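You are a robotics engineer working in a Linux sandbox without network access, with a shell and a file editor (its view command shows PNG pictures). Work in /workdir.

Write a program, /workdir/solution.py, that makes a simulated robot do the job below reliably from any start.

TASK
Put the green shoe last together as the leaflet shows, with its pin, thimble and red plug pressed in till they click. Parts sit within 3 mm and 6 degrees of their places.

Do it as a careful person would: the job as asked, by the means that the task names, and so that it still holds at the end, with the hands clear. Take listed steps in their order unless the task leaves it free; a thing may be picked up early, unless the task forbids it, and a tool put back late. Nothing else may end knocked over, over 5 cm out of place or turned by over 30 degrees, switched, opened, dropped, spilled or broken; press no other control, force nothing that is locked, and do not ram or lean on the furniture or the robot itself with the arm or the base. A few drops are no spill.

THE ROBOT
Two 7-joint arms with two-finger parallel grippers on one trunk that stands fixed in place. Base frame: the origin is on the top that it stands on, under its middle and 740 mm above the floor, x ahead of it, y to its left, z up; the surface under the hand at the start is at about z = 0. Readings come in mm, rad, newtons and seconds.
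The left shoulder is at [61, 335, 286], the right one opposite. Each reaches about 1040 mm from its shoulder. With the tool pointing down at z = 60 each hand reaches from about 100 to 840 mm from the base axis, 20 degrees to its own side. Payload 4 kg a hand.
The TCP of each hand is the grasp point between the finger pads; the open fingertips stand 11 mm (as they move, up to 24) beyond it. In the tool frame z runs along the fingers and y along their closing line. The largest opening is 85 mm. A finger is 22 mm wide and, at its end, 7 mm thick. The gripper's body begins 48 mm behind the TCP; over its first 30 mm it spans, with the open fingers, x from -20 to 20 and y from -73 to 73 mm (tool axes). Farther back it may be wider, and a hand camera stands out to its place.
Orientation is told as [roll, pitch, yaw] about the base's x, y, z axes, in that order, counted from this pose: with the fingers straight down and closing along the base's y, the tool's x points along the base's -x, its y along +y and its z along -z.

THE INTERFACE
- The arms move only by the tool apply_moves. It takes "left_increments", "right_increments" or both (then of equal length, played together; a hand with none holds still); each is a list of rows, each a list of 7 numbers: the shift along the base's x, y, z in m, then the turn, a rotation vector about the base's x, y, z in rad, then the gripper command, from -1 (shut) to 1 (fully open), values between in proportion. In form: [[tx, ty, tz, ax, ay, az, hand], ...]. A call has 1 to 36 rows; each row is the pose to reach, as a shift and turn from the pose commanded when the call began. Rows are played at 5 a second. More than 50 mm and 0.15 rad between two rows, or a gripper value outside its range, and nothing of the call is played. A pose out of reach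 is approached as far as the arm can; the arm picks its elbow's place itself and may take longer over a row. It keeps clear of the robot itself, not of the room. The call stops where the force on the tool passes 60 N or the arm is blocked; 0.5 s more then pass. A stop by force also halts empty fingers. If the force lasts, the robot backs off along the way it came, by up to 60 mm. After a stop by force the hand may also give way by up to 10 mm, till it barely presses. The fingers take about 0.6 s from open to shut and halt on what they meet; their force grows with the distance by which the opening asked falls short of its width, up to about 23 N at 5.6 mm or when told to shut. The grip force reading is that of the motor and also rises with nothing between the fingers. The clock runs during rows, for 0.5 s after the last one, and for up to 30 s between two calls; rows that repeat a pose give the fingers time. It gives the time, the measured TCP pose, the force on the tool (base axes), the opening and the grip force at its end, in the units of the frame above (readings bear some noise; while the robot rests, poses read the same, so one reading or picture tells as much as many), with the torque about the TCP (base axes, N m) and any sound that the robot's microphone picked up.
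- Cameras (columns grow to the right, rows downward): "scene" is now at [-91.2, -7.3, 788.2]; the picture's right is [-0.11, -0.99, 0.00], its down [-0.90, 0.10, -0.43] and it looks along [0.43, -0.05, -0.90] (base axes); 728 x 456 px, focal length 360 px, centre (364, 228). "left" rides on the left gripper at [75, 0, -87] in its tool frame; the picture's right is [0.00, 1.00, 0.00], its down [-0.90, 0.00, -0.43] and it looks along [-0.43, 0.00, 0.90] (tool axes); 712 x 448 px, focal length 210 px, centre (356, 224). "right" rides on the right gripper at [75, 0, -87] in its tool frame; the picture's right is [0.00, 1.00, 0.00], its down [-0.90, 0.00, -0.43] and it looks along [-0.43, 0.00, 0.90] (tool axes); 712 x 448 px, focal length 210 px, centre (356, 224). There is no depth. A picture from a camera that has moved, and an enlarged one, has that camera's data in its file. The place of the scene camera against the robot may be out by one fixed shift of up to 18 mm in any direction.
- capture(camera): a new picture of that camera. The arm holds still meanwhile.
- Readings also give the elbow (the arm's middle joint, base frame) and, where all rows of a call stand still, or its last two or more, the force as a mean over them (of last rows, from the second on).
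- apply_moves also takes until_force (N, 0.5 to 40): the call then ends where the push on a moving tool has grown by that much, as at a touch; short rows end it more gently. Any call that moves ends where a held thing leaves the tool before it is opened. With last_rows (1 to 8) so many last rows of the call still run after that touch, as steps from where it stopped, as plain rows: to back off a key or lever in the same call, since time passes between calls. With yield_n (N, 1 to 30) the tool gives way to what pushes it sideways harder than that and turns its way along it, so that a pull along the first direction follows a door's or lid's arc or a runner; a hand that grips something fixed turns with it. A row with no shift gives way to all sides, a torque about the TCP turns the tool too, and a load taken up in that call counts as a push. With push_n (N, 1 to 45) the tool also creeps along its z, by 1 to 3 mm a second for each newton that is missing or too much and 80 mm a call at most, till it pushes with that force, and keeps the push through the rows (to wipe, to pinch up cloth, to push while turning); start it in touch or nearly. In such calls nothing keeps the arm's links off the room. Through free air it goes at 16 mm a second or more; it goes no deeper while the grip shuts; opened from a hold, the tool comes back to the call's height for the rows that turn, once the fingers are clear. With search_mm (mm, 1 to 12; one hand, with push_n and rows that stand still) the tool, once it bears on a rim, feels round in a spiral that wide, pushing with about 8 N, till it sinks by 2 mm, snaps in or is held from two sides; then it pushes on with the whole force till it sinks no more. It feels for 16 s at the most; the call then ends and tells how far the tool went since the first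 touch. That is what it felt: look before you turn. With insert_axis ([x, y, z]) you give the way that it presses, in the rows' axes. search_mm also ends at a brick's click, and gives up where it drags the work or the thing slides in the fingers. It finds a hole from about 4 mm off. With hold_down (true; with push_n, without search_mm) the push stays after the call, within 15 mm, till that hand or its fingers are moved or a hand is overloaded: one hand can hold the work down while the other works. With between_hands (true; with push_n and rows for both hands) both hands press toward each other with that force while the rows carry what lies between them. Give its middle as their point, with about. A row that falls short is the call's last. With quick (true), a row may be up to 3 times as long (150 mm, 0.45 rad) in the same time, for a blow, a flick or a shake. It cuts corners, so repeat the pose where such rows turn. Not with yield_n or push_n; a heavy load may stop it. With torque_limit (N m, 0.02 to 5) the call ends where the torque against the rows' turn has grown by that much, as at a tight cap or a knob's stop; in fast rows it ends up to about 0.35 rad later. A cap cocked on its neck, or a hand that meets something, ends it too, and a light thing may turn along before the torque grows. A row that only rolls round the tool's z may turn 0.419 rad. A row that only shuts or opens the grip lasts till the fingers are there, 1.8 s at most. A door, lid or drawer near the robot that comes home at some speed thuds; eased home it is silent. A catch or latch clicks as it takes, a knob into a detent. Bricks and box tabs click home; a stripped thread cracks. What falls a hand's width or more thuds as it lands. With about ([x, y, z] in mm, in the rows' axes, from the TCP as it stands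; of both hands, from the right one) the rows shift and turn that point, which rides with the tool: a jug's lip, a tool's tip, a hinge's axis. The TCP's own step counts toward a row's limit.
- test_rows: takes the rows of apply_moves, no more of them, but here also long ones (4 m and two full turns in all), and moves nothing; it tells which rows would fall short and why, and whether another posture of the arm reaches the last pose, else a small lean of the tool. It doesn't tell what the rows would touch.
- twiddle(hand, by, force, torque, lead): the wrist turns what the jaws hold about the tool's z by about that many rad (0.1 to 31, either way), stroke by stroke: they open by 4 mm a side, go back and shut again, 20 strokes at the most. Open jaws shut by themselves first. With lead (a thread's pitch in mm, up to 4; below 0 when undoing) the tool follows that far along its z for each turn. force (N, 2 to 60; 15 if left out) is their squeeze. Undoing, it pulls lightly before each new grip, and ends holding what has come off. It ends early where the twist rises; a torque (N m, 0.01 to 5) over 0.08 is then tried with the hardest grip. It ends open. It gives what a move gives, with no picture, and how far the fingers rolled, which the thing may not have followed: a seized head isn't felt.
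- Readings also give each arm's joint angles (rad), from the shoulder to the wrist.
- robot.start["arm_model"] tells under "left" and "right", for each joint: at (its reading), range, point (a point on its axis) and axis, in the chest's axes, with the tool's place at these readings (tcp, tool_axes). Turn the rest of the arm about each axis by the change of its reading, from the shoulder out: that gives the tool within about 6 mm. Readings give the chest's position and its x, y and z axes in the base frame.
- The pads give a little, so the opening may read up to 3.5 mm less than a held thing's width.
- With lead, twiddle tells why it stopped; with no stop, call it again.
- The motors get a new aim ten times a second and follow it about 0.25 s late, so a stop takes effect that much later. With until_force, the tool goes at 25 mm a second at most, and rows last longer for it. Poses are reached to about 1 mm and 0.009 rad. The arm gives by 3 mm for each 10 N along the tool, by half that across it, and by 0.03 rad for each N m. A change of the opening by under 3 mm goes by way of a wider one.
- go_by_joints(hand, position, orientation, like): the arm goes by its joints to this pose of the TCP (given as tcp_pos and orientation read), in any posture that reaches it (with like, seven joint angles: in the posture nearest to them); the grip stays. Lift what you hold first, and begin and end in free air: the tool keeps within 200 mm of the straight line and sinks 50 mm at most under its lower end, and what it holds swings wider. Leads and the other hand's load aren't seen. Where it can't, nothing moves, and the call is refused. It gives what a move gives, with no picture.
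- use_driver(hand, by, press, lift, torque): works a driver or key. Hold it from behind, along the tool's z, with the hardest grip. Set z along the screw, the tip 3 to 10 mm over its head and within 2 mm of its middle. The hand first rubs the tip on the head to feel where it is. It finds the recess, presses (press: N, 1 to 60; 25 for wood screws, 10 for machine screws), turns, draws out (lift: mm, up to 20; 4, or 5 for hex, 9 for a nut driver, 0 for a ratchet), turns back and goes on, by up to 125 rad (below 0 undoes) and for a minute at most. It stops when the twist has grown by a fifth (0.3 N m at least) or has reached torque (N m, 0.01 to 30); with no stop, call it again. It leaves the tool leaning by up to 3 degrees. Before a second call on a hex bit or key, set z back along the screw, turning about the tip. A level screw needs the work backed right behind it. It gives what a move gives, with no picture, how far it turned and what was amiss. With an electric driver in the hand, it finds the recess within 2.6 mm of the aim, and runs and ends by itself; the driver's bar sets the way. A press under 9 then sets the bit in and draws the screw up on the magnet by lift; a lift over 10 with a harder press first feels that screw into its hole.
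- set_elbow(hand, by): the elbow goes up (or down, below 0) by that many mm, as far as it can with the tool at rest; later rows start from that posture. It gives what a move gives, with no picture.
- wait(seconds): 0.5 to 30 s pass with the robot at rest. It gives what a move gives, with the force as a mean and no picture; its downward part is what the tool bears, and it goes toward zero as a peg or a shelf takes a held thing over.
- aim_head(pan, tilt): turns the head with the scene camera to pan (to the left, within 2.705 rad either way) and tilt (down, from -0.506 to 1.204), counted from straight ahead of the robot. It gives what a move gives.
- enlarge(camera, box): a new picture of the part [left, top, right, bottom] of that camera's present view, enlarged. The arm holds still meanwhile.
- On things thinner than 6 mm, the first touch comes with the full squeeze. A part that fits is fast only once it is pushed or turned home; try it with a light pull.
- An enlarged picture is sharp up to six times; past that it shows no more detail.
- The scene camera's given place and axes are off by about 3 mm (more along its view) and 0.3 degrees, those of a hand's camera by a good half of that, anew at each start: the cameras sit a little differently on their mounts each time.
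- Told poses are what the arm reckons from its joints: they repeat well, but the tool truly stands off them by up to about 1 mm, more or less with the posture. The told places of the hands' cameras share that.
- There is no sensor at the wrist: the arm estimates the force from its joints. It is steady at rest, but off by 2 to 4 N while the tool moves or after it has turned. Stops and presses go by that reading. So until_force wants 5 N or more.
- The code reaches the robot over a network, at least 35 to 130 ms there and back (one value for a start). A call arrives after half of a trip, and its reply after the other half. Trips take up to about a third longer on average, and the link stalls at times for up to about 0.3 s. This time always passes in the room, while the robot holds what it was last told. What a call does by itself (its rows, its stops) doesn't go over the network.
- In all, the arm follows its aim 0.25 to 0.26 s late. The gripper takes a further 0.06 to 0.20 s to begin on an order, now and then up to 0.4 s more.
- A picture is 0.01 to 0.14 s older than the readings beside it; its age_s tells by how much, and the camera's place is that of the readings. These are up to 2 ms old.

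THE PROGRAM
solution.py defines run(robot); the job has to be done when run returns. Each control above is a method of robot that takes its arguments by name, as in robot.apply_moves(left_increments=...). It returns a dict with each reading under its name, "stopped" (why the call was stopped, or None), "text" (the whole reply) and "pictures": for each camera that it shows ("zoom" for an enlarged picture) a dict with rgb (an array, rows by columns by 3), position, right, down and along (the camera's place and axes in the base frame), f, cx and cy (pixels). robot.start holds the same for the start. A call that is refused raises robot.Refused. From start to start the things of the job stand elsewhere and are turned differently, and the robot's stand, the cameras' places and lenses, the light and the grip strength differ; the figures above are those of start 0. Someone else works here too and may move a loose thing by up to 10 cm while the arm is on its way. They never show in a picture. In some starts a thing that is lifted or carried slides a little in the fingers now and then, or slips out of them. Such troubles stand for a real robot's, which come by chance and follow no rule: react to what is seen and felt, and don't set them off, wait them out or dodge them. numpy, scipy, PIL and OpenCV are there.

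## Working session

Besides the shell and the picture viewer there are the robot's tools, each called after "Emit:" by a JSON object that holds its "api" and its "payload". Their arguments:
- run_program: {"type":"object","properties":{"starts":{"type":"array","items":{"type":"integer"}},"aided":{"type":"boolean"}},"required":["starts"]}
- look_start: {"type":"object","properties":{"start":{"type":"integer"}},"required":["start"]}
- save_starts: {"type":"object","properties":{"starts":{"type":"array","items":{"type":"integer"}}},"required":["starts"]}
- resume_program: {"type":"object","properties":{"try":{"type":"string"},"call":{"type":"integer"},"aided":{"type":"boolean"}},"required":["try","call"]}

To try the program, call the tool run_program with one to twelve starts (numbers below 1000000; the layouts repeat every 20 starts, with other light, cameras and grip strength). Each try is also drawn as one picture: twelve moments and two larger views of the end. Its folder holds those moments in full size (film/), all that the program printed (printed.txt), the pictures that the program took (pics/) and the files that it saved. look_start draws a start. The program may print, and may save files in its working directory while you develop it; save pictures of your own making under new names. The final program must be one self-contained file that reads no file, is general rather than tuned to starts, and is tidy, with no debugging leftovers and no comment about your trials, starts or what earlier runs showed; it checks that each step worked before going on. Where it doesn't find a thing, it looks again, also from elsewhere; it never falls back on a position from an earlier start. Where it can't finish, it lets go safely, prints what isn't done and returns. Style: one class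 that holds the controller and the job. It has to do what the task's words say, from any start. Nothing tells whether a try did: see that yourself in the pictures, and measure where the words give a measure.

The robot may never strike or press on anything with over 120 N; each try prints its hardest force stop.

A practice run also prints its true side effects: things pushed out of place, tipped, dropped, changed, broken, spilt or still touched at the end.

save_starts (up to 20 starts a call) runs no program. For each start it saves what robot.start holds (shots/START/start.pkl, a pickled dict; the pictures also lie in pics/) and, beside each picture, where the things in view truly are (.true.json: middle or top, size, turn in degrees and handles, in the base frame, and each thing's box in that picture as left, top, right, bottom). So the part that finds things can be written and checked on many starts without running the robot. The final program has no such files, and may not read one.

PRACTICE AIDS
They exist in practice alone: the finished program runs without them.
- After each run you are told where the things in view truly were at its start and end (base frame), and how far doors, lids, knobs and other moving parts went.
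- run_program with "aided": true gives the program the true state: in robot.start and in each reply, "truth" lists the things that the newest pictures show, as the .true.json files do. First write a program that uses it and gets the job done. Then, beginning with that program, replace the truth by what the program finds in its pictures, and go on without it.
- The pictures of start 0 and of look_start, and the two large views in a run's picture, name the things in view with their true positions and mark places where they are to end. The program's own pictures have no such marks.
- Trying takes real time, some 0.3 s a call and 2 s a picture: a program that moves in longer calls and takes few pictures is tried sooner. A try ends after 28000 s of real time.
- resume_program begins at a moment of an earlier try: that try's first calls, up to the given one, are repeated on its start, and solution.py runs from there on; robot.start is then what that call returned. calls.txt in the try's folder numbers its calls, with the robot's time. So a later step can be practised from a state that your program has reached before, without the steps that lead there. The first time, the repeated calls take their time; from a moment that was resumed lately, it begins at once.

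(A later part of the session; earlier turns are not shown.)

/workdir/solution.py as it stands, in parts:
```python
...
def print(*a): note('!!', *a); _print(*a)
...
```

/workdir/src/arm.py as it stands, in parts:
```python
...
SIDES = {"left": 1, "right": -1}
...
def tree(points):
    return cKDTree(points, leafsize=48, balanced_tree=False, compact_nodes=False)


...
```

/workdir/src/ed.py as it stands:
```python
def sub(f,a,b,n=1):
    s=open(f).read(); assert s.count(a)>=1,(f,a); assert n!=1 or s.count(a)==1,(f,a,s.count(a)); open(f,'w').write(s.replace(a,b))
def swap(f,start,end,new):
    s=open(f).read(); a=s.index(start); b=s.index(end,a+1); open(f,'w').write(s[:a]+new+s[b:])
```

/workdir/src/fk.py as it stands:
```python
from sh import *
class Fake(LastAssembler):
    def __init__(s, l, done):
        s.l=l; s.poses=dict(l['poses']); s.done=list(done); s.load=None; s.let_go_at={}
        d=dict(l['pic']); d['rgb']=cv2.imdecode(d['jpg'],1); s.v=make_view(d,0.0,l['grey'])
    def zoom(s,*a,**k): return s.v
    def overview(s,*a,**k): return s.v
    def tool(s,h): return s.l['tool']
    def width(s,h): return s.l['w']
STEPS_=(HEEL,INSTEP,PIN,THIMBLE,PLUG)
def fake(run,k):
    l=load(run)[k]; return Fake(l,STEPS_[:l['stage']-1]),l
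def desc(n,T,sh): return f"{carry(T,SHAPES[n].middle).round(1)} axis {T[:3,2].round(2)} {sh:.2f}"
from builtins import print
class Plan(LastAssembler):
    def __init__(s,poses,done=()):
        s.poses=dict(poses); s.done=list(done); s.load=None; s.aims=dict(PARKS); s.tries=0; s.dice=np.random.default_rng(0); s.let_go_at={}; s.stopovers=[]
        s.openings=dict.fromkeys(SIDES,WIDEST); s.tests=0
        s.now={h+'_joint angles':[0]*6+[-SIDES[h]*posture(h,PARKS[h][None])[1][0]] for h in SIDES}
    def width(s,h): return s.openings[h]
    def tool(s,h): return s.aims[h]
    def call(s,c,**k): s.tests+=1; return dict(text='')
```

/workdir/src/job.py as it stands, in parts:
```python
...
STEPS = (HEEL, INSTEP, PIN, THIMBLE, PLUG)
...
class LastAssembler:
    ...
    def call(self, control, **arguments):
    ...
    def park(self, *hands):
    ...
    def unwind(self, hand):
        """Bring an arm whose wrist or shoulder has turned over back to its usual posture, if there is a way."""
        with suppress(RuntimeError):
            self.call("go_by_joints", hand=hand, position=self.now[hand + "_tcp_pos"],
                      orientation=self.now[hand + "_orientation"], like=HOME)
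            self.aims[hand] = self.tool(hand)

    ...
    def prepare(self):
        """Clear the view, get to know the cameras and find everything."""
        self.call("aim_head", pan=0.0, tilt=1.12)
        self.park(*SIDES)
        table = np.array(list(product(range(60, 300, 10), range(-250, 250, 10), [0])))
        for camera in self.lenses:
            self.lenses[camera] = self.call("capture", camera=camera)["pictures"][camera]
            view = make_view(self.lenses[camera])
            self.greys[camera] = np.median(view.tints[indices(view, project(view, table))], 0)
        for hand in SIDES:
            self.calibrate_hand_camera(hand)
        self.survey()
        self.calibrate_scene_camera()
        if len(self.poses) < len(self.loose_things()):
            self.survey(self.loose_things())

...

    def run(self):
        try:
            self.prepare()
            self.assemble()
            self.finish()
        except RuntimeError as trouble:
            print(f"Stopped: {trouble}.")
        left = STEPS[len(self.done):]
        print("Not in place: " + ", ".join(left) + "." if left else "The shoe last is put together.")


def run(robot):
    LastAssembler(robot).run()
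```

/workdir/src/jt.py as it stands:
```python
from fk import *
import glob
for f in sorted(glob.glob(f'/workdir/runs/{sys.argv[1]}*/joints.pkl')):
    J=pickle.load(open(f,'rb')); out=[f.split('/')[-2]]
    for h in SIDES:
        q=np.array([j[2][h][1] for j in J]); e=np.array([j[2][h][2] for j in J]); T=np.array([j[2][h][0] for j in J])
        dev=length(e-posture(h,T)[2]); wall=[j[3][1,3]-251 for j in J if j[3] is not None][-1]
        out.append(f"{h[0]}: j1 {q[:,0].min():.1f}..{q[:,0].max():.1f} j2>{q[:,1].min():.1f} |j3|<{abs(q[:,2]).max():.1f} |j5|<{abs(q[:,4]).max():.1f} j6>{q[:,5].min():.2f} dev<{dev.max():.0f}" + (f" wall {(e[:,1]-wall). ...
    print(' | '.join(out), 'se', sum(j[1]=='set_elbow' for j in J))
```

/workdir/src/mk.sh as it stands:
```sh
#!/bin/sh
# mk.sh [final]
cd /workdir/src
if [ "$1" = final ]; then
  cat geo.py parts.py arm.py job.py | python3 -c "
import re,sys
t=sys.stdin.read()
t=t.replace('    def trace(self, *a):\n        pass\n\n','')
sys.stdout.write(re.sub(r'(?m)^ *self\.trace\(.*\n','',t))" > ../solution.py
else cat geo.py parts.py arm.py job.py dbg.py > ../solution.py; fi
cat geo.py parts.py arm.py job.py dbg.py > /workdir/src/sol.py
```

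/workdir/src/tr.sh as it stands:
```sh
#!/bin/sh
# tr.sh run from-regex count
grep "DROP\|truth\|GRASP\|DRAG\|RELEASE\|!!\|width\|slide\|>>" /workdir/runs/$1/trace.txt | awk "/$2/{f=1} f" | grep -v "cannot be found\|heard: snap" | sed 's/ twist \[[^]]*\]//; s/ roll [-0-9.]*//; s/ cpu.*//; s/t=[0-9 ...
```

Emit:
{"api": "run_program", "payload": {"starts": [110,111,112,113,114,115,116,117,118,119,128,122]}}

```text
start 110: the program ran to its end; ended at 351 s after 311 calls; force stops 0; side effects: none; picture: runs/028_start110/film.png
truly, at the start (base frame, mm): last forepart middle [398.0, 54.0, 23.0], turned 86.0 degrees; last heel part middle [410.0, 291.0, 39.0], turned 100.0 degrees; instep block middle [226.0, 210.0, 21.0], turned 132.0 degrees; lock pin middle [268.0, -182.0, 17.0], turned -19.0 degrees; steel thimble middle [264.0, -251.0, 16.0], turned 77.0 degrees; size plug middle [307.0, -61.0, 7.0], turned -77.0 degrees; leaflet middle [570.0, 84.0, 133.0], turned -89.0 degrees; fittings holder middle [264.0, -117.0, 8.0], turned -93.0 degrees; parts bin middle [551.0, -375.0, 63.0], turned -94.0 degrees
truly, at the end (base frame, mm): last forepart middle [398.0, 53.0, 23.0], turned 86.0 degrees; last heel part middle [393.0, -52.0, 39.0], turned 86.0 degrees; instep block middle [398.0, 9.0, 57.0], turned 85.0 degrees; lock pin middle [402.0, 24.0, 41.0], turned 141.0 degrees; steel thimble middle [388.0, -77.0, 64.0], turned 86.0 degrees; size plug middle [390.0, -47.0, 74.0], turned -35.0 degrees; parts bin middle [551.0, -375.0, 63.0], turned -94.0 degrees; fittings holder middle [264.0, -117.0, 8.0], turned -93.0 degrees
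Trying again: the size plug is not where it was seen.
The shoe last is put together.
DONE 5 t 351.2 calls 311 cpu 52

start 111: the program ran to its end; ended at 508 s after 441 calls; force stops 0; side effects: none; picture: runs/028_start111/film.png
truly, at the start (base frame, mm): last forepart middle [340.0, 47.0, 23.0], turned 175.0 degrees; last heel part middle [329.0, 283.0, 39.0], turned 152.0 degrees; instep block middle [375.0, 161.0, 21.0], turned 167.0 degrees; lock pin middle [258.0, -223.0, 17.0], turned -96.0 degrees; steel thimble middle [358.0, -256.0, 16.0], turned 22.0 degrees; size plug middle [371.0, -114.0, 7.0], turned -127.0 degrees; leaflet middle [573.0, 70.0, 133.0], turned -90.0 degrees; parts bin middle [551.0, -375.0, 63.0], turned -94.0 degrees; fittings holder middle [326.0, -170.0, 8.0], turned -90.0 degrees
truly, at the end (base frame, mm): last forepart middle [336.0, 15.0, 23.0], turned 47.0 degrees; last heel part middle [266.0, -64.0, 39.0], turned 47.0 degrees; instep block middle [309.0, -19.0, 57.0], turned 46.0 degrees; lock pin middle [321.0, -10.0, 41.0], turned -124.0 degrees; steel thimble middle [247.0, -80.0, 64.0], turned 76.0 degrees; size plug middle [266.0, -59.0, 74.0], turned -172.0 degrees; parts bin middle [551.0, -375.0, 63.0], turned -94.0 degrees; fittings holder middle [326.0, -170.0, 8.0], turned -90.0 degrees
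Trying again: the instep block is not between the fingers.
Trying again: the instep block is not between the fingers.
Trying again: the instep block is not between the fingers.
The shoe last is put together.
DONE 5 t 507.9 calls 441 cpu 66

start 112: the program ran to its end; ended at 515 s after 450 calls; force stops 0; side effects: none; picture: runs/028_start112/film.png
truly, at the start (base frame, mm): last forepart middle [295.0, -37.0, 23.0], turned 71.0 degrees; last heel part middle [370.0, 261.0, 39.0], turned -152.0 degrees; instep block middle [299.0, 132.0, 21.0], turned 6.0 degrees; lock pin middle [374.0, -351.0, 17.0], turned 56.0 degrees; steel thimble middle [291.0, -142.0, 16.0], turned 150.0 degrees; size plug middle [152.0, -221.0, 7.0], turned -155.0 degrees; leaflet middle [573.0, -30.0, 133.0], turned -90.0 degrees; fittings holder middle [326.0, -270.0, 8.0], turned -90.0 degrees; parts bin middle [551.0, -475.0, 63.0], turned -94.0 degrees
truly, at the end (base frame, mm): last forepart middle [335.0, -48.0, 23.0], turned -29.0 degrees; last heel part middle [240.0, 0.0, 39.0], turned -28.0 degrees; instep block middle [295.0, -30.0, 57.0], turned -28.0 degrees; lock pin middle [307.0, -40.0, 41.0], turned 42.0 degrees; steel thimble middle [220.0, 14.0, 64.0], turned -5.0 degrees; size plug middle [246.0, 1.0, 74.0], turned -169.0 degrees; fittings holder middle [326.0, -270.0, 8.0], turned -90.0 degrees; parts bin middle [551.0, -475.0, 63.0], turned -94.0 degrees
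Trying again: the steel thimble is not where it was seen.
Trying again: the steel thimble is not between the fingers.
Trying again: the steel thimble is not between the fingers.
The shoe last is put together.
DONE 5 t 514.6 calls 450 cpu 92

start 113: the program ran to its end; ended at 416 s after 360 calls; force stops 0; side effects: none; picture: runs/028_start113/film.png
truly, at the start (base frame, mm): last forepart middle [149.0, -123.0, 23.0], turned -116.0 degrees; last heel part middle [42.0, 204.0, 39.0], turned 87.0 degrees; instep block middle [235.0, 129.0, 21.0], turned -127.0 degrees; lock pin middle [127.0, 16.0, 17.0], turned 98.0 degrees; steel thimble middle [376.0, -265.0, 16.0], turned 156.0 degrees; size plug middle [152.0, -232.0, 7.0], turned -92.0 degrees; leaflet middle [461.0, 23.0, 133.0], turned -75.0 degrees; parts bin middle [501.0, -475.0, 63.0], turned -94.0 degrees; fittings holder middle [276.0, -270.0, 8.0], turned -90.0 degrees
truly, at the end (base frame, mm): last forepart middle [294.0, -137.0, 23.0], turned -55.0 degrees; last heel part middle [231.0, -53.0, 39.0], turned -55.0 degrees; instep block middle [266.0, -104.0, 57.0], turned -55.0 degrees; lock pin middle [272.0, -117.0, 41.0], turned -152.0 degrees; steel thimble middle [219.0, -31.0, 64.0], turned -127.0 degrees; size plug middle [237.0, -54.0, 74.0], turned -85.0 degrees; parts bin middle [501.0, -475.0, 63.0], turned -94.0 degrees; fittings holder middle [276.0, -270.0, 8.0], turned -90.0 degrees
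Trying again: the last heel part cannot be made out in the fingers.
The shoe last is put together.
DONE 5 t 415.9 calls 360 cpu 69

start 114: the program ran to its end; ended at 476 s after 383 calls; force stops 0; side effects: none; picture: runs/028_start114/film.png
truly, at the start (base frame, mm): last forepart middle [163.0, -20.0, 23.0], turned 149.0 degrees; last heel part middle [184.0, 202.0, 39.0], turned -27.0 degrees; instep block middle [184.0, 404.0, 21.0], turned -72.0 degrees; lock pin middle [55.0, -60.0, 17.0], turned -133.0 degrees; steel thimble middle [292.0, -173.0, 16.0], turned 52.0 degrees; size plug middle [250.0, -127.0, 7.0], turned -79.0 degrees; leaflet middle [389.0, 142.0, 133.0], turned -83.0 degrees; fittings holder middle [176.0, -220.0, 8.0], turned -90.0 degrees
truly, at the end (base frame, mm): last forepart middle [170.0, 70.0, 23.0], turned 120.0 degrees; last heel part middle [226.0, -19.0, 39.0], turned 120.0 degrees; instep block middle [195.0, 34.0, 57.0], turned 120.0 degrees; lock pin middle [190.0, 48.0, 41.0], turned -118.0 degrees; steel thimble middle [236.0, -42.0, 64.0], turned 97.0 degrees; size plug middle [221.0, -18.0, 74.0], turned -79.0 degrees; parts bin middle [401.0, -425.0, 63.0], turned -94.0 degrees; leaflet middle [389.0, 142.0, 133.0], turned -83.0 degrees; fittings holder middle [176.0, -220.0, 8.0], turned -90.0 degrees
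The shoe last is put together.
DONE 5 t 476.1 calls 383 cpu 82

start 115: the program ran to its end; ended at 310 s after 282 calls; force stops 0; side effects: none; picture: runs/028_start115/film.png
truly, at the start (base frame, mm): last forepart middle [291.0, -70.0, 23.0], turned -138.0 degrees; last heel part middle [376.0, 112.0, 39.0], turned -35.0 degrees; instep block middle [237.0, 247.0, 21.0], turned -25.0 degrees; lock pin middle [433.0, -138.0, 17.0], turned -152.0 degrees; steel thimble middle [461.0, -233.0, 16.0], turned -160.0 degrees; size plug middle [281.0, -226.0, 7.0], turned 82.0 degrees; fittings holder middle [376.0, -320.0, 8.0], turned -90.0 degrees; leaflet middle [623.0, -80.0, 133.0], turned -90.0 degrees; parts bin middle [601.0, -525.0, 63.0], turned -94.0 degrees
truly, at the end (base frame, mm): last forepart middle [292.0, -70.0, 23.0], turned -138.0 degrees; last heel part middle [368.0, 3.0, 39.0], turned -138.0 degrees; instep block middle [322.0, -38.0, 57.0], turned -139.0 degrees; lock pin middle [309.0, -46.0, 41.0], turned -141.0 degrees; steel thimble middle [388.0, 17.0, 64.0], turned -131.0 degrees; size plug middle [367.0, -3.0, 74.0], turned 93.0 degrees; fittings holder middle [376.0, -320.0, 8.0], turned -90.0 degrees; parts bin middle [601.0, -525.0, 63.0], turned -94.0 degrees
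The shoe last is put together.
DONE 5 t 309.9 calls 282 cpu 40

start 116: the program ran to its end; ended at 522 s after 454 calls; force stops 0; side effects: none; picture: runs/028_start116/film.png
truly, at the start (base frame, mm): last forepart middle [320.0, -168.0, 23.0], turned -88.0 degrees; last heel part middle [304.0, 87.0, 39.0], turned -102.0 degrees; instep block middle [171.0, -15.0, 21.0], turned -138.0 degrees; lock pin middle [406.0, -182.0, 17.0], turned -5.0 degrees; steel thimble middle [227.0, -234.0, 16.0], turned 62.0 degrees; size plug middle [428.0, -316.0, 7.0], turned -25.0 degrees; leaflet middle [573.0, -130.0, 133.0], turned -90.0 degrees; parts bin middle [551.0, -575.0, 63.0], turned -94.0 degrees; fittings holder middle [326.0, -370.0, 8.0], turned -90.0 degrees
truly, at the end (base frame, mm): last forepart middle [320.0, -168.0, 23.0], turned -88.0 degrees; last heel part middle [314.0, -62.0, 39.0], turned -88.0 degrees; instep block middle [316.0, -124.0, 57.0], turned -88.0 degrees; lock pin middle [313.0, -139.0, 41.0], turned 86.0 degrees; steel thimble middle [316.0, -37.0, 64.0], turned 61.0 degrees; size plug middle [318.0, -66.0, 74.0], turned -24.0 degrees; fittings holder middle [326.0, -370.0, 8.0], turned -90.0 degrees; parts bin middle [551.0, -575.0, 63.0], turned -94.0 degrees; leaflet middle [573.0, -130.0, 133.0], turned -90.0 degrees
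Trying again: the steel thimble is not where it was seen.
The shoe last is put together.
DONE 5 t 522.3 calls 454 cpu 121

start 117: the program ran to its end; ended at 362 s after 316 calls; force stops 0; side effects: none; picture: runs/028_start117/film.png
truly, at the start (base frame, mm): last forepart middle [263.0, -86.0, 23.0], turned -33.0 degrees; last heel part middle [275.0, 161.0, 39.0], turned 113.0 degrees; instep block middle [280.0, 333.0, 21.0], turned 92.0 degrees; steel thimble middle [462.0, -168.0, 16.0], turned -9.0 degrees; leaflet middle [497.0, 101.0, 133.0], turned -97.0 degrees; fittings holder middle [276.0, -220.0, 8.0], turned -90.0 degrees; parts bin middle [501.0, -425.0, 63.0], turned -94.0 degrees
truly, at the end (base frame, mm): last forepart middle [262.0, -85.0, 23.0], turned -32.0 degrees; last heel part middle [171.0, -32.0, 39.0], turned -32.0 degrees; instep block middle [223.0, -65.0, 57.0], turned -32.0 degrees; lock pin middle [234.0, -75.0, 41.0], turned 8.0 degrees; steel thimble middle [152.0, -17.0, 64.0], turned 153.0 degrees; size plug middle [177.0, -31.0, 74.0], turned 117.0 degrees; parts bin middle [501.0, -425.0, 63.0], turned -94.0 degrees; fittings holder middle [276.0, -220.0, 8.0], turned -90.0 degrees; leaflet middle [497.0, 101.0, 133.0], turned -97.0 degrees
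Trying again: the last heel part is not where it was seen.
The shoe last is put together.
DONE 5 t 361.8 calls 316 cpu 42

start 118: the program ran to its end; ended at 350 s after 334 calls; force stops 0; side effects: none; picture: runs/028_start118/film.png
truly, at the start (base frame, mm): last forepart middle [337.0, -93.0, 23.0], turned 47.0 degrees; last heel part middle [282.0, 84.0, 39.0], turned 13.0 degrees; instep block middle [425.0, 68.0, 21.0], turned 3.0 degrees; lock pin middle [451.0, -142.0, 17.0], turned -29.0 degrees; steel thimble middle [181.0, -191.0, 16.0], turned 8.0 degrees; size plug middle [210.0, -235.0, 7.0], turned 72.0 degrees; fittings holder middle [376.0, -320.0, 8.0], turned -90.0 degrees; leaflet middle [623.0, -80.0, 133.0], turned -90.0 degrees; parts bin middle [601.0, -525.0, 63.0], turned -94.0 degrees
truly, at the end (base frame, mm): last forepart middle [290.0, -100.0, 23.0], turned -60.0 degrees; last heel part middle [234.0, -11.0, 39.0], turned -60.0 degrees; instep block middle [265.0, -64.0, 57.0], turned -60.0 degrees; lock pin middle [270.0, -78.0, 41.0], turned 88.0 degrees; steel thimble middle [224.0, 12.0, 64.0], turned 24.0 degrees; size plug middle [240.0, -12.0, 74.0], turned 103.0 degrees; fittings holder middle [376.0, -320.0, 8.0], turned -90.0 degrees; parts bin middle [601.0, -525.0, 63.0], turned -94.0 degrees
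Trying again: the last forepart is not where it was seen.
The shoe last is put together.
DONE 5 t 349.6 calls 334 cpu 48

start 119: the program ran to its end; ended at 491 s after 416 calls; force stops 0; side effects: none; picture: runs/028_start119/film.png
truly, at the start (base frame, mm): last forepart middle [322.0, -128.0, 23.0], turned -32.0 degrees; last heel part middle [292.0, 146.0, 39.0], turned 142.0 degrees; instep block middle [303.0, 325.0, 21.0], turned -147.0 degrees; lock pin middle [192.0, -114.0, 17.0], turned 48.0 degrees; steel thimble middle [358.0, -339.0, 16.0], turned -97.0 degrees; size plug middle [314.0, -4.0, 7.0], turned -129.0 degrees; leaflet middle [523.0, -30.0, 133.0], turned -90.0 degrees; parts bin middle [501.0, -475.0, 63.0], turned -94.0 degrees; fittings holder middle [276.0, -270.0, 8.0], turned -90.0 degrees
truly, at the end (base frame, mm): last forepart middle [290.0, -99.0, 23.0], turned -60.0 degrees; last heel part middle [234.0, -10.0, 39.0], turned -60.0 degrees; instep block middle [265.0, -63.0, 57.0], turned -60.0 degrees; lock pin middle [270.0, -77.0, 41.0], turned 95.0 degrees; steel thimble middle [224.0, 14.0, 64.0], turned 5.0 degrees; size plug middle [240.0, -11.0, 74.0], turned -102.0 degrees; parts bin middle [501.0, -475.0, 63.0], turned -94.0 degrees; fittings holder middle [276.0, -270.0, 8.0], turned -90.0 degrees
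Trying again: the last forepart is not where it was seen.
Trying again: the instep block is not between the fingers.
The shoe last is put together.
DONE 5 t 490.9 calls 416 cpu 110

start 128: the program ran to its end; ended at 470 s after 369 calls; force stops 0; side effects: none; picture: runs/028_start128/film.png
truly, at the start (base frame, mm): last forepart middle [327.0, 9.0, 23.0], turned -49.0 degrees; last heel part middle [166.0, 35.0, 39.0], turned 105.0 degrees; instep block middle [197.0, 320.0, 21.0], turned -104.0 degrees; lock pin middle [323.0, -148.0, 17.0], turned -82.0 degrees; steel thimble middle [505.0, -316.0, 16.0], turned 11.0 degrees; size plug middle [554.0, -160.0, 7.0], turned 23.0 degrees; leaflet middle [566.0, 87.0, 133.0], turned -98.0 degrees; fittings holder middle [376.0, -220.0, 8.0], turned -90.0 degrees; parts bin middle [601.0, -425.0, 63.0], turned -94.0 degrees
truly, at the end (base frame, mm): last forepart middle [327.0, 10.0, 23.0], turned -50.0 degrees; last heel part middle [257.0, 88.0, 39.0], turned -50.0 degrees; instep block middle [296.0, 41.0, 57.0], turned -50.0 degrees; lock pin middle [304.0, 28.0, 41.0], turned 152.0 degrees; steel thimble middle [243.0, 109.0, 64.0], turned -3.0 degrees; size plug middle [262.0, 87.0, 74.0], turned 95.0 degrees; fittings holder middle [376.0, -220.0, 8.0], turned -90.0 degrees; parts bin middle [601.0, -425.0, 63.0], turned -94.0 degrees
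The shoe last is put together.
DONE 5 t 470.2 calls 369 cpu 88

start 122: the program ran to its end; ended at 448 s after 415 calls; force stops 0; side effects: none; picture: runs/028_start122/film.png
truly, at the start (base frame, mm): last forepart middle [176.0, -189.0, 23.0], turned 143.0 degrees; last heel part middle [180.0, -3.0, 39.0], turned 61.0 degrees; instep block middle [403.0, 193.0, 21.0], turned 112.0 degrees; lock pin middle [337.0, -200.0, 17.0], turned 35.0 degrees; steel thimble middle [310.0, -160.0, 16.0], turned 50.0 degrees; size plug middle [424.0, -311.0, 7.0], turned -179.0 degrees; leaflet middle [562.0, -129.0, 133.0], turned -87.0 degrees; parts bin middle [551.0, -575.0, 63.0], turned -94.0 degrees; fittings holder middle [326.0, -370.0, 8.0], turned -90.0 degrees
truly, at the end (base frame, mm): last forepart middle [340.0, -17.0, 23.0], turned -77.0 degrees; last heel part middle [313.0, 84.0, 39.0], turned -77.0 degrees; instep block middle [327.0, 25.0, 57.0], turned -77.0 degrees; lock pin middle [328.0, 9.0, 41.0], turned -176.0 degrees; steel thimble middle [310.0, 109.0, 64.0], turned 71.0 degrees; size plug middle [318.0, 81.0, 74.0], turned -166.0 degrees; fittings holder middle [326.0, -370.0, 8.0], turned -90.0 degrees; parts bin middle [551.0, -575.0, 63.0], turned -94.0 degrees; leaflet middle [562.0, -129.0, 133.0], turned -87.0 degrees
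Trying again: the last forepart is not between the fingers.
Trying again: the last forepart is not between the fingers.
Trying again: the instep block is not between the fingers.
The shoe last is put together.
DONE 5 t 448.1 calls 415 cpu 67
```

```bash
cd /workdir/src; python3 jt.py 028 | sed 's/j1 [-0-9.]* //g' | cut -c1-150; grep -c "leant\|blocked\|out of reach" ../runs/02[78]_*/trace.txt | grep -v ":0"; for d in ../runs/02[78]_*; do echo -n "$(basename $d | sed 's/.*start//'): snaps $(grep -c 'heard.*\(snap\|click\)' $d/trace.txt) grasps $(grep -c GRASP $d/trace.txt) drags $(grep -c DRAG $d/trace.txt) slides $(grep -c '] slide' $d/trace.txt); "; done; echo; grep -h "heard" ../runs/028_start115/trace.txt | cut -c1-100; ./tr.sh 028_start116 "GRASP steel" 16
```

```text
028_start110 | l: j2>-0.1 |j3|<0.4 |j5|<0.2 j6>0.39 dev<47 | r: j2>-0.1 |j3|<0.8 |j5|<0.3 j6>0.45 dev<92 wall 261 se 2
028_start111 | l: j2>-0.1 |j3|<0.6 |j5|<0.6 j6>0.35 dev<93 | r: j2>-0.2 |j3|<1.3 |j5|<0.6 j6>0.36 dev<179 wall 161 se 8
028_start112 | l: j2>-0.2 |j3|<1.1 |j5|<1.4 j6>0.33 dev<144 | r: j2>-0.1 |j3|<1.1 |j5|<0.5 j6>0.42 dev<144 wall 306 se 11
028_start113 | l: j2>-0.2 |j3|<0.7 |j5|<0.7 j6>0.32 dev<71 | r: j2>-0.5 |j3|<1.1 |j5|<0.8 j6>0.32 dev<217 wall 192 se 6
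028_start114 | l: j2>-0.3 |j3|<1.3 |j5|<0.8 j6>0.48 dev<190 | r: j2>-0.1 |j3|<0.6 |j5|<0.4 j6>0.38 dev<86 wall 319 se 10
028_start115 | l: j2>-0.1 |j3|<0.6 |j5|<0.6 j6>0.32 dev<98 | r: j2>-0.1 |j3|<1.1 |j5|<0.5 j6>0.54 dev<148 wall 314 se 6
028_start116 | l: j2>-0.2 |j3|<0.9 |j5|<1.6 j6>0.35 dev<137 | r: j2>-0.1 |j3|<0.8 |j5|<0.3 j6>0.42 dev<79 wall 494 se 5
028_start117 | l: j2>-0.1 |j3|<0.7 |j5|<1.0 j6>0.42 dev<87 | r: j2>-0.2 |j3|<1.1 |j5|<0.8 j6>0.47 dev<99 wall 260 se 6
028_start118 | l: j2>-0.1 |j3|<0.5 |j5|<0.6 j6>0.52 dev<109 | r: j2>-0.2 |j3|<1.7 |j5|<0.7 j6>0.40 dev<261 wall 216 se 7
028_start119 | l: j2>-0.1 |j3|<0.4 |j5|<0.4 j6>0.52 dev<62 | r: j2>-0.3 |j3|<1.4 |j5|<1.1 j6>0.38 dev<197 wall 231 se 15
028_start122 | l: j2>-0.2 |j3|<0.7 |j5|<0.5 j6>0.41 dev<100 | r: j2>-0.2 |j3|<1.0 |j5|<1.0 j6>0.33 dev<95 wall 442 se 8
028_start128 | l: j2>-0.1 |j3|<1.2 |j5|<0.7 j6>0.42 dev<148 | r: j2>-0.1 |j3|<1.3 |j5|<1.1 j6>0.41 dev<124 wall 261 se 12
100: snaps 3 grasps 9 drags 0 slides 5; 101: snaps 3 grasps 8 drags 0 slides 5; 102: snaps 3 grasps 13 drags 0 slides 5; 103: snaps 3 grasps 8 drags 0 slides 5; 104: snaps 3 grasps 6 drags 0 slides 5; 105: snaps 3 grasps 9 drags 0 slides 5; 106: snaps 3 grasps 7 drags 0 slides 5; 107: snaps 3 grasps 7 drags 0 slides 5; 108: snaps 3 grasps 18 drags 0 slides 6; 109: snaps 3 grasps 9 drags 0 slides 5; 110: snaps 3 grasps 6 drags 0 slides 5; 111: snaps 3 grasps 10 drags 0 slides 5; 112: snaps 3 grasps 10 drags 0 slides 5; 113: snaps 3 grasps 7 drags 0 slides 5; 114: snaps 3 grasps 7 drags 0 slides 5; 115: snaps 3 grasps 5 drags 0 slides 5; 116: snaps 3 grasps 9 drags 0 slides 5; 117: snaps 3 grasps 6 drags 0 slides 5; 118: snaps 3 grasps 7 drags 0 slides 5; 119: snaps 3 grasps 9 drags 0 slides 5; 122: snaps 3 grasps 9 drags 0 slides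 5; 128: snaps 3 grasps 7 drags 0 slides 5; 
   >> 175 apply_moves ['heard: snap'] w 85.3 0.0
   >> 226 apply_moves ['heard: snap'] w 85.3 0.0
   >> 274 apply_moves ['heard: snap'] w 85.3 0.0
[223] GRASP thimble right [ 226. -236. 52.] w 18 tilt -15 down [ 0. 0. -1.]
!! thimble is not where it was seen.
[248] GRASP thimble left [ 256. -159. 28.] w 32 tilt 1 down [ 1. 0.01 -0.07]
 width 31.9
[266] RELEASE thimble w 31.9 tilt -15 down [-0. 1. -0.07] at [200. -0. 8.]
[287] GRASP thimble left [207. 0. 29.] w 18 tilt 4 down [-0. 1. -0.07]
 width 17.3
[303] RELEASE thimble w 17.3 tilt 2 down [-1. 0. -0.07] at [380. 90. 10.]
[323] GRASP thimble left [380. 113. 28.] w 18 tilt -41 down [-1. -0. -0.07]
 width 17.3
[347] RELEASE thimble w 17.3 tilt 41 down [-0. -0. -1.] at [380. 150. 16.]
[362] GRASP thimble left [375. 145. 50.] w 18 tilt 0 down [-0. 0. -1.]
 width 17.3
 [384] slide left ['thimble', (0, 0), True, 0.4]
[385] RELEASE thimble w 17.3 tilt 0 down [ 0.01 -0. -1. ] at [316. -38. 75.]
[413] GRASP plug right [ 429. -316. 31.] w 14 tilt 0 down [-0. 0. -1.]
```

View /workdir/runs/028_start112/film.png

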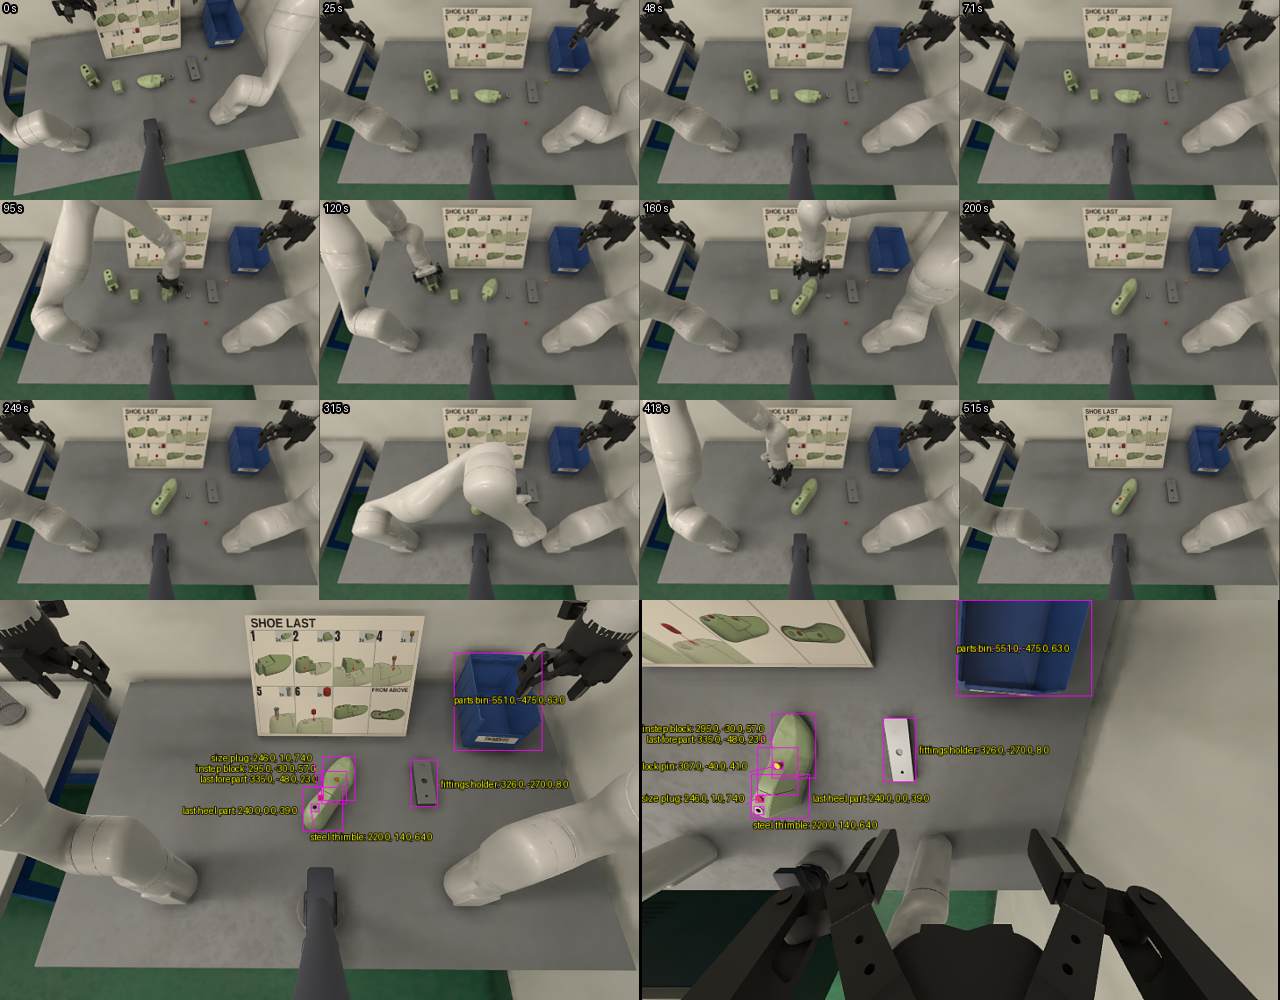

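```bash
cd /workdir/src; python3 - <<'E'
from ed import *
sub('job.py','''        self.call("aim_head", pan=0.0, tilt=1.12)
        self.park(*SIDES)
''','''        self.call("aim_head", pan=0.0, tilt=1.12)
        with suppress(RuntimeError):
            self.park(*SIDES)
        self.park(*SIDES)
'''.replace('''        with suppress(RuntimeError):
            self.park(*SIDES)
        self.park(*SIDES)
''','''        for hand in 3 * list(SIDES):
            with suppress(RuntimeError):
                self.park(hand)
'''))
swap('job.py','    def run(self):','        left = STEPS[len','''    def run(self):
        for stage in (self.prepare, self.assemble, self.finish):
            try:
                stage()
            except RuntimeError as trouble:
                print(f"Broken off: {trouble}.")
''')
E
./mk.sh final; cd ..; python3 -m pyflakes solution.py 2>&1 | head; awk 'length>120{print FILENAME":"FNR": "length}' src/geo.py src/parts.py src/arm.py src/job.py; grep -c "^class " solution.py; grep -n "trace\|pickle\|open(\|truth" solution.py; wc solution.py; python3 - <<'E'
import ast,re,collections
t=open('/workdir/solution.py').read(); tree=ast.parse(t)
names=[n.name for n in ast.walk(tree) if isinstance(n,ast.FunctionDef)]+[x.id for n in tree.body if isinstance(n,ast.Assign) for tg in n.targets for x in ast.walk(tg) if isinstance(x,ast.Name)]
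print('unused', [n for n in names if len(re.findall(r'\b'+n+r'\b',t))<2])
for f in ast.walk(tree):
    if isinstance(f,ast.FunctionDef):
        st={x.id for x in ast.walk(f) if isinstance(x,ast.Name) and isinstance(x.ctx,ast.Store)}|{a.arg for a in f.args.args}
        ld={x.id for x in ast.walk(f) if isinstance(x,ast.Name) and isinstance(x.ctx,ast.Load)}
        u=st-ld-{'_','self'}
        if u: print(f.name,u)
E
awk 'length>120{print FNR": "$0}' src/job.py src/arm.py src/geo.py src/parts.py
```

```text
python3.13: No module named pyflakes
src/geo.py:145: 121
src/geo.py:276: 121
src/geo.py:343: 122
src/arm.py:55: 126
src/arm.py:67: 121
src/arm.py:146: 122
src/arm.py:167: 121
src/job.py:48: 123
src/job.py:80: 124
src/job.py:144: 122
src/job.py:216: 124
src/job.py:294: 125
src/job.py:334: 121
src/job.py:526: 127
src/job.py:664: 129
src/job.py:874: 127
1
 1611 10925 85476 solution.py
unused ['__init__']
48:         self.clicked |= any("heard" in line and ("snap" in line or "click" in line) for line in reply["text"].splitlines())
80:             aim = frame(aim[:3, 3] + 0.3 * (tool[:3, 3] - aim[:3, 3]), rot(0.3 * rotvec(tool @ inverse(aim))) @ aim[:3, :3])
144:                 across[:, :3, 3] += bulge * np.sin(np.pi * np.arange(1, len(across) + 1) / len(across))[:, None] * outward
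216:         share = np.clip(((np.ptp(pixels, axis=0) + 2 * margin / grain(whole, points.mean(0))) / whole.size).max(), 1 / 6, 1)
294:         for other in [(ROBOT, frame()), *((self.shape(other), pose) for other, pose in self.poses.items() if other != name)]:
334:             if share < {THIMBLE: 0.8, BIN: 0.4}.get(name, 0.6) or distance(self.shape(name), pose, self.poses[name]) > 7:
526:         gains = gap(room if name == stuck else tree(self.cloud(stuck)), np.array([frame(shift) for shift in shifts]), body, 60)
664:         short = carry(pose, SHAPES[load.name].corners)[:, 2].max() - lowest(self.aims[load.hand][None], self.balls(load.hand))[0]
874:                 self.move(hand, raised(self.aims[hand], -lowest(self.aims[hand][None], self.balls(hand))[0]), 5, until_force=8)
55:     half += [(x, y, -58, 10) for x in (-10, 10) for y in (8, 28)] + [(0, 20, -82, 25), (35, 26, -153, 24), (58, 26, -153, 24)]
67:     """For a stack of tool poses, with the elbow up: the slack to the arm's limits, the last joint's twist, the elbow."""
146:         crowding = np.where(free > 3, 8 * np.exp(-np.maximum(free, 0) / 8), np.inf) + 4 * (gap(room, tools, SIGHT, 1) < 0)
167:     HEEL: [((-63, 4.6, 22), (0, 0, -0.04), 59, 0, 6, (0, 0), 0), ((-63, 4.6, 22), (0, 0, -0.04), 59, 0, 2, (15, 180), 0),
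145:                            radius=length(corners - middle).max(), few=cloud[::len(cloud) // 60 + 1], symmetric=symmetric)
276:     """The poses, best first, in which a shape looks most like the picture: one of the rests, set on one of the spots."""
343:         pull = stiffness @ np.r_[centre - carry(prior, pivot), rotvec(pose @ inverse(prior))] + slopes.T @ (weight * miss)
```

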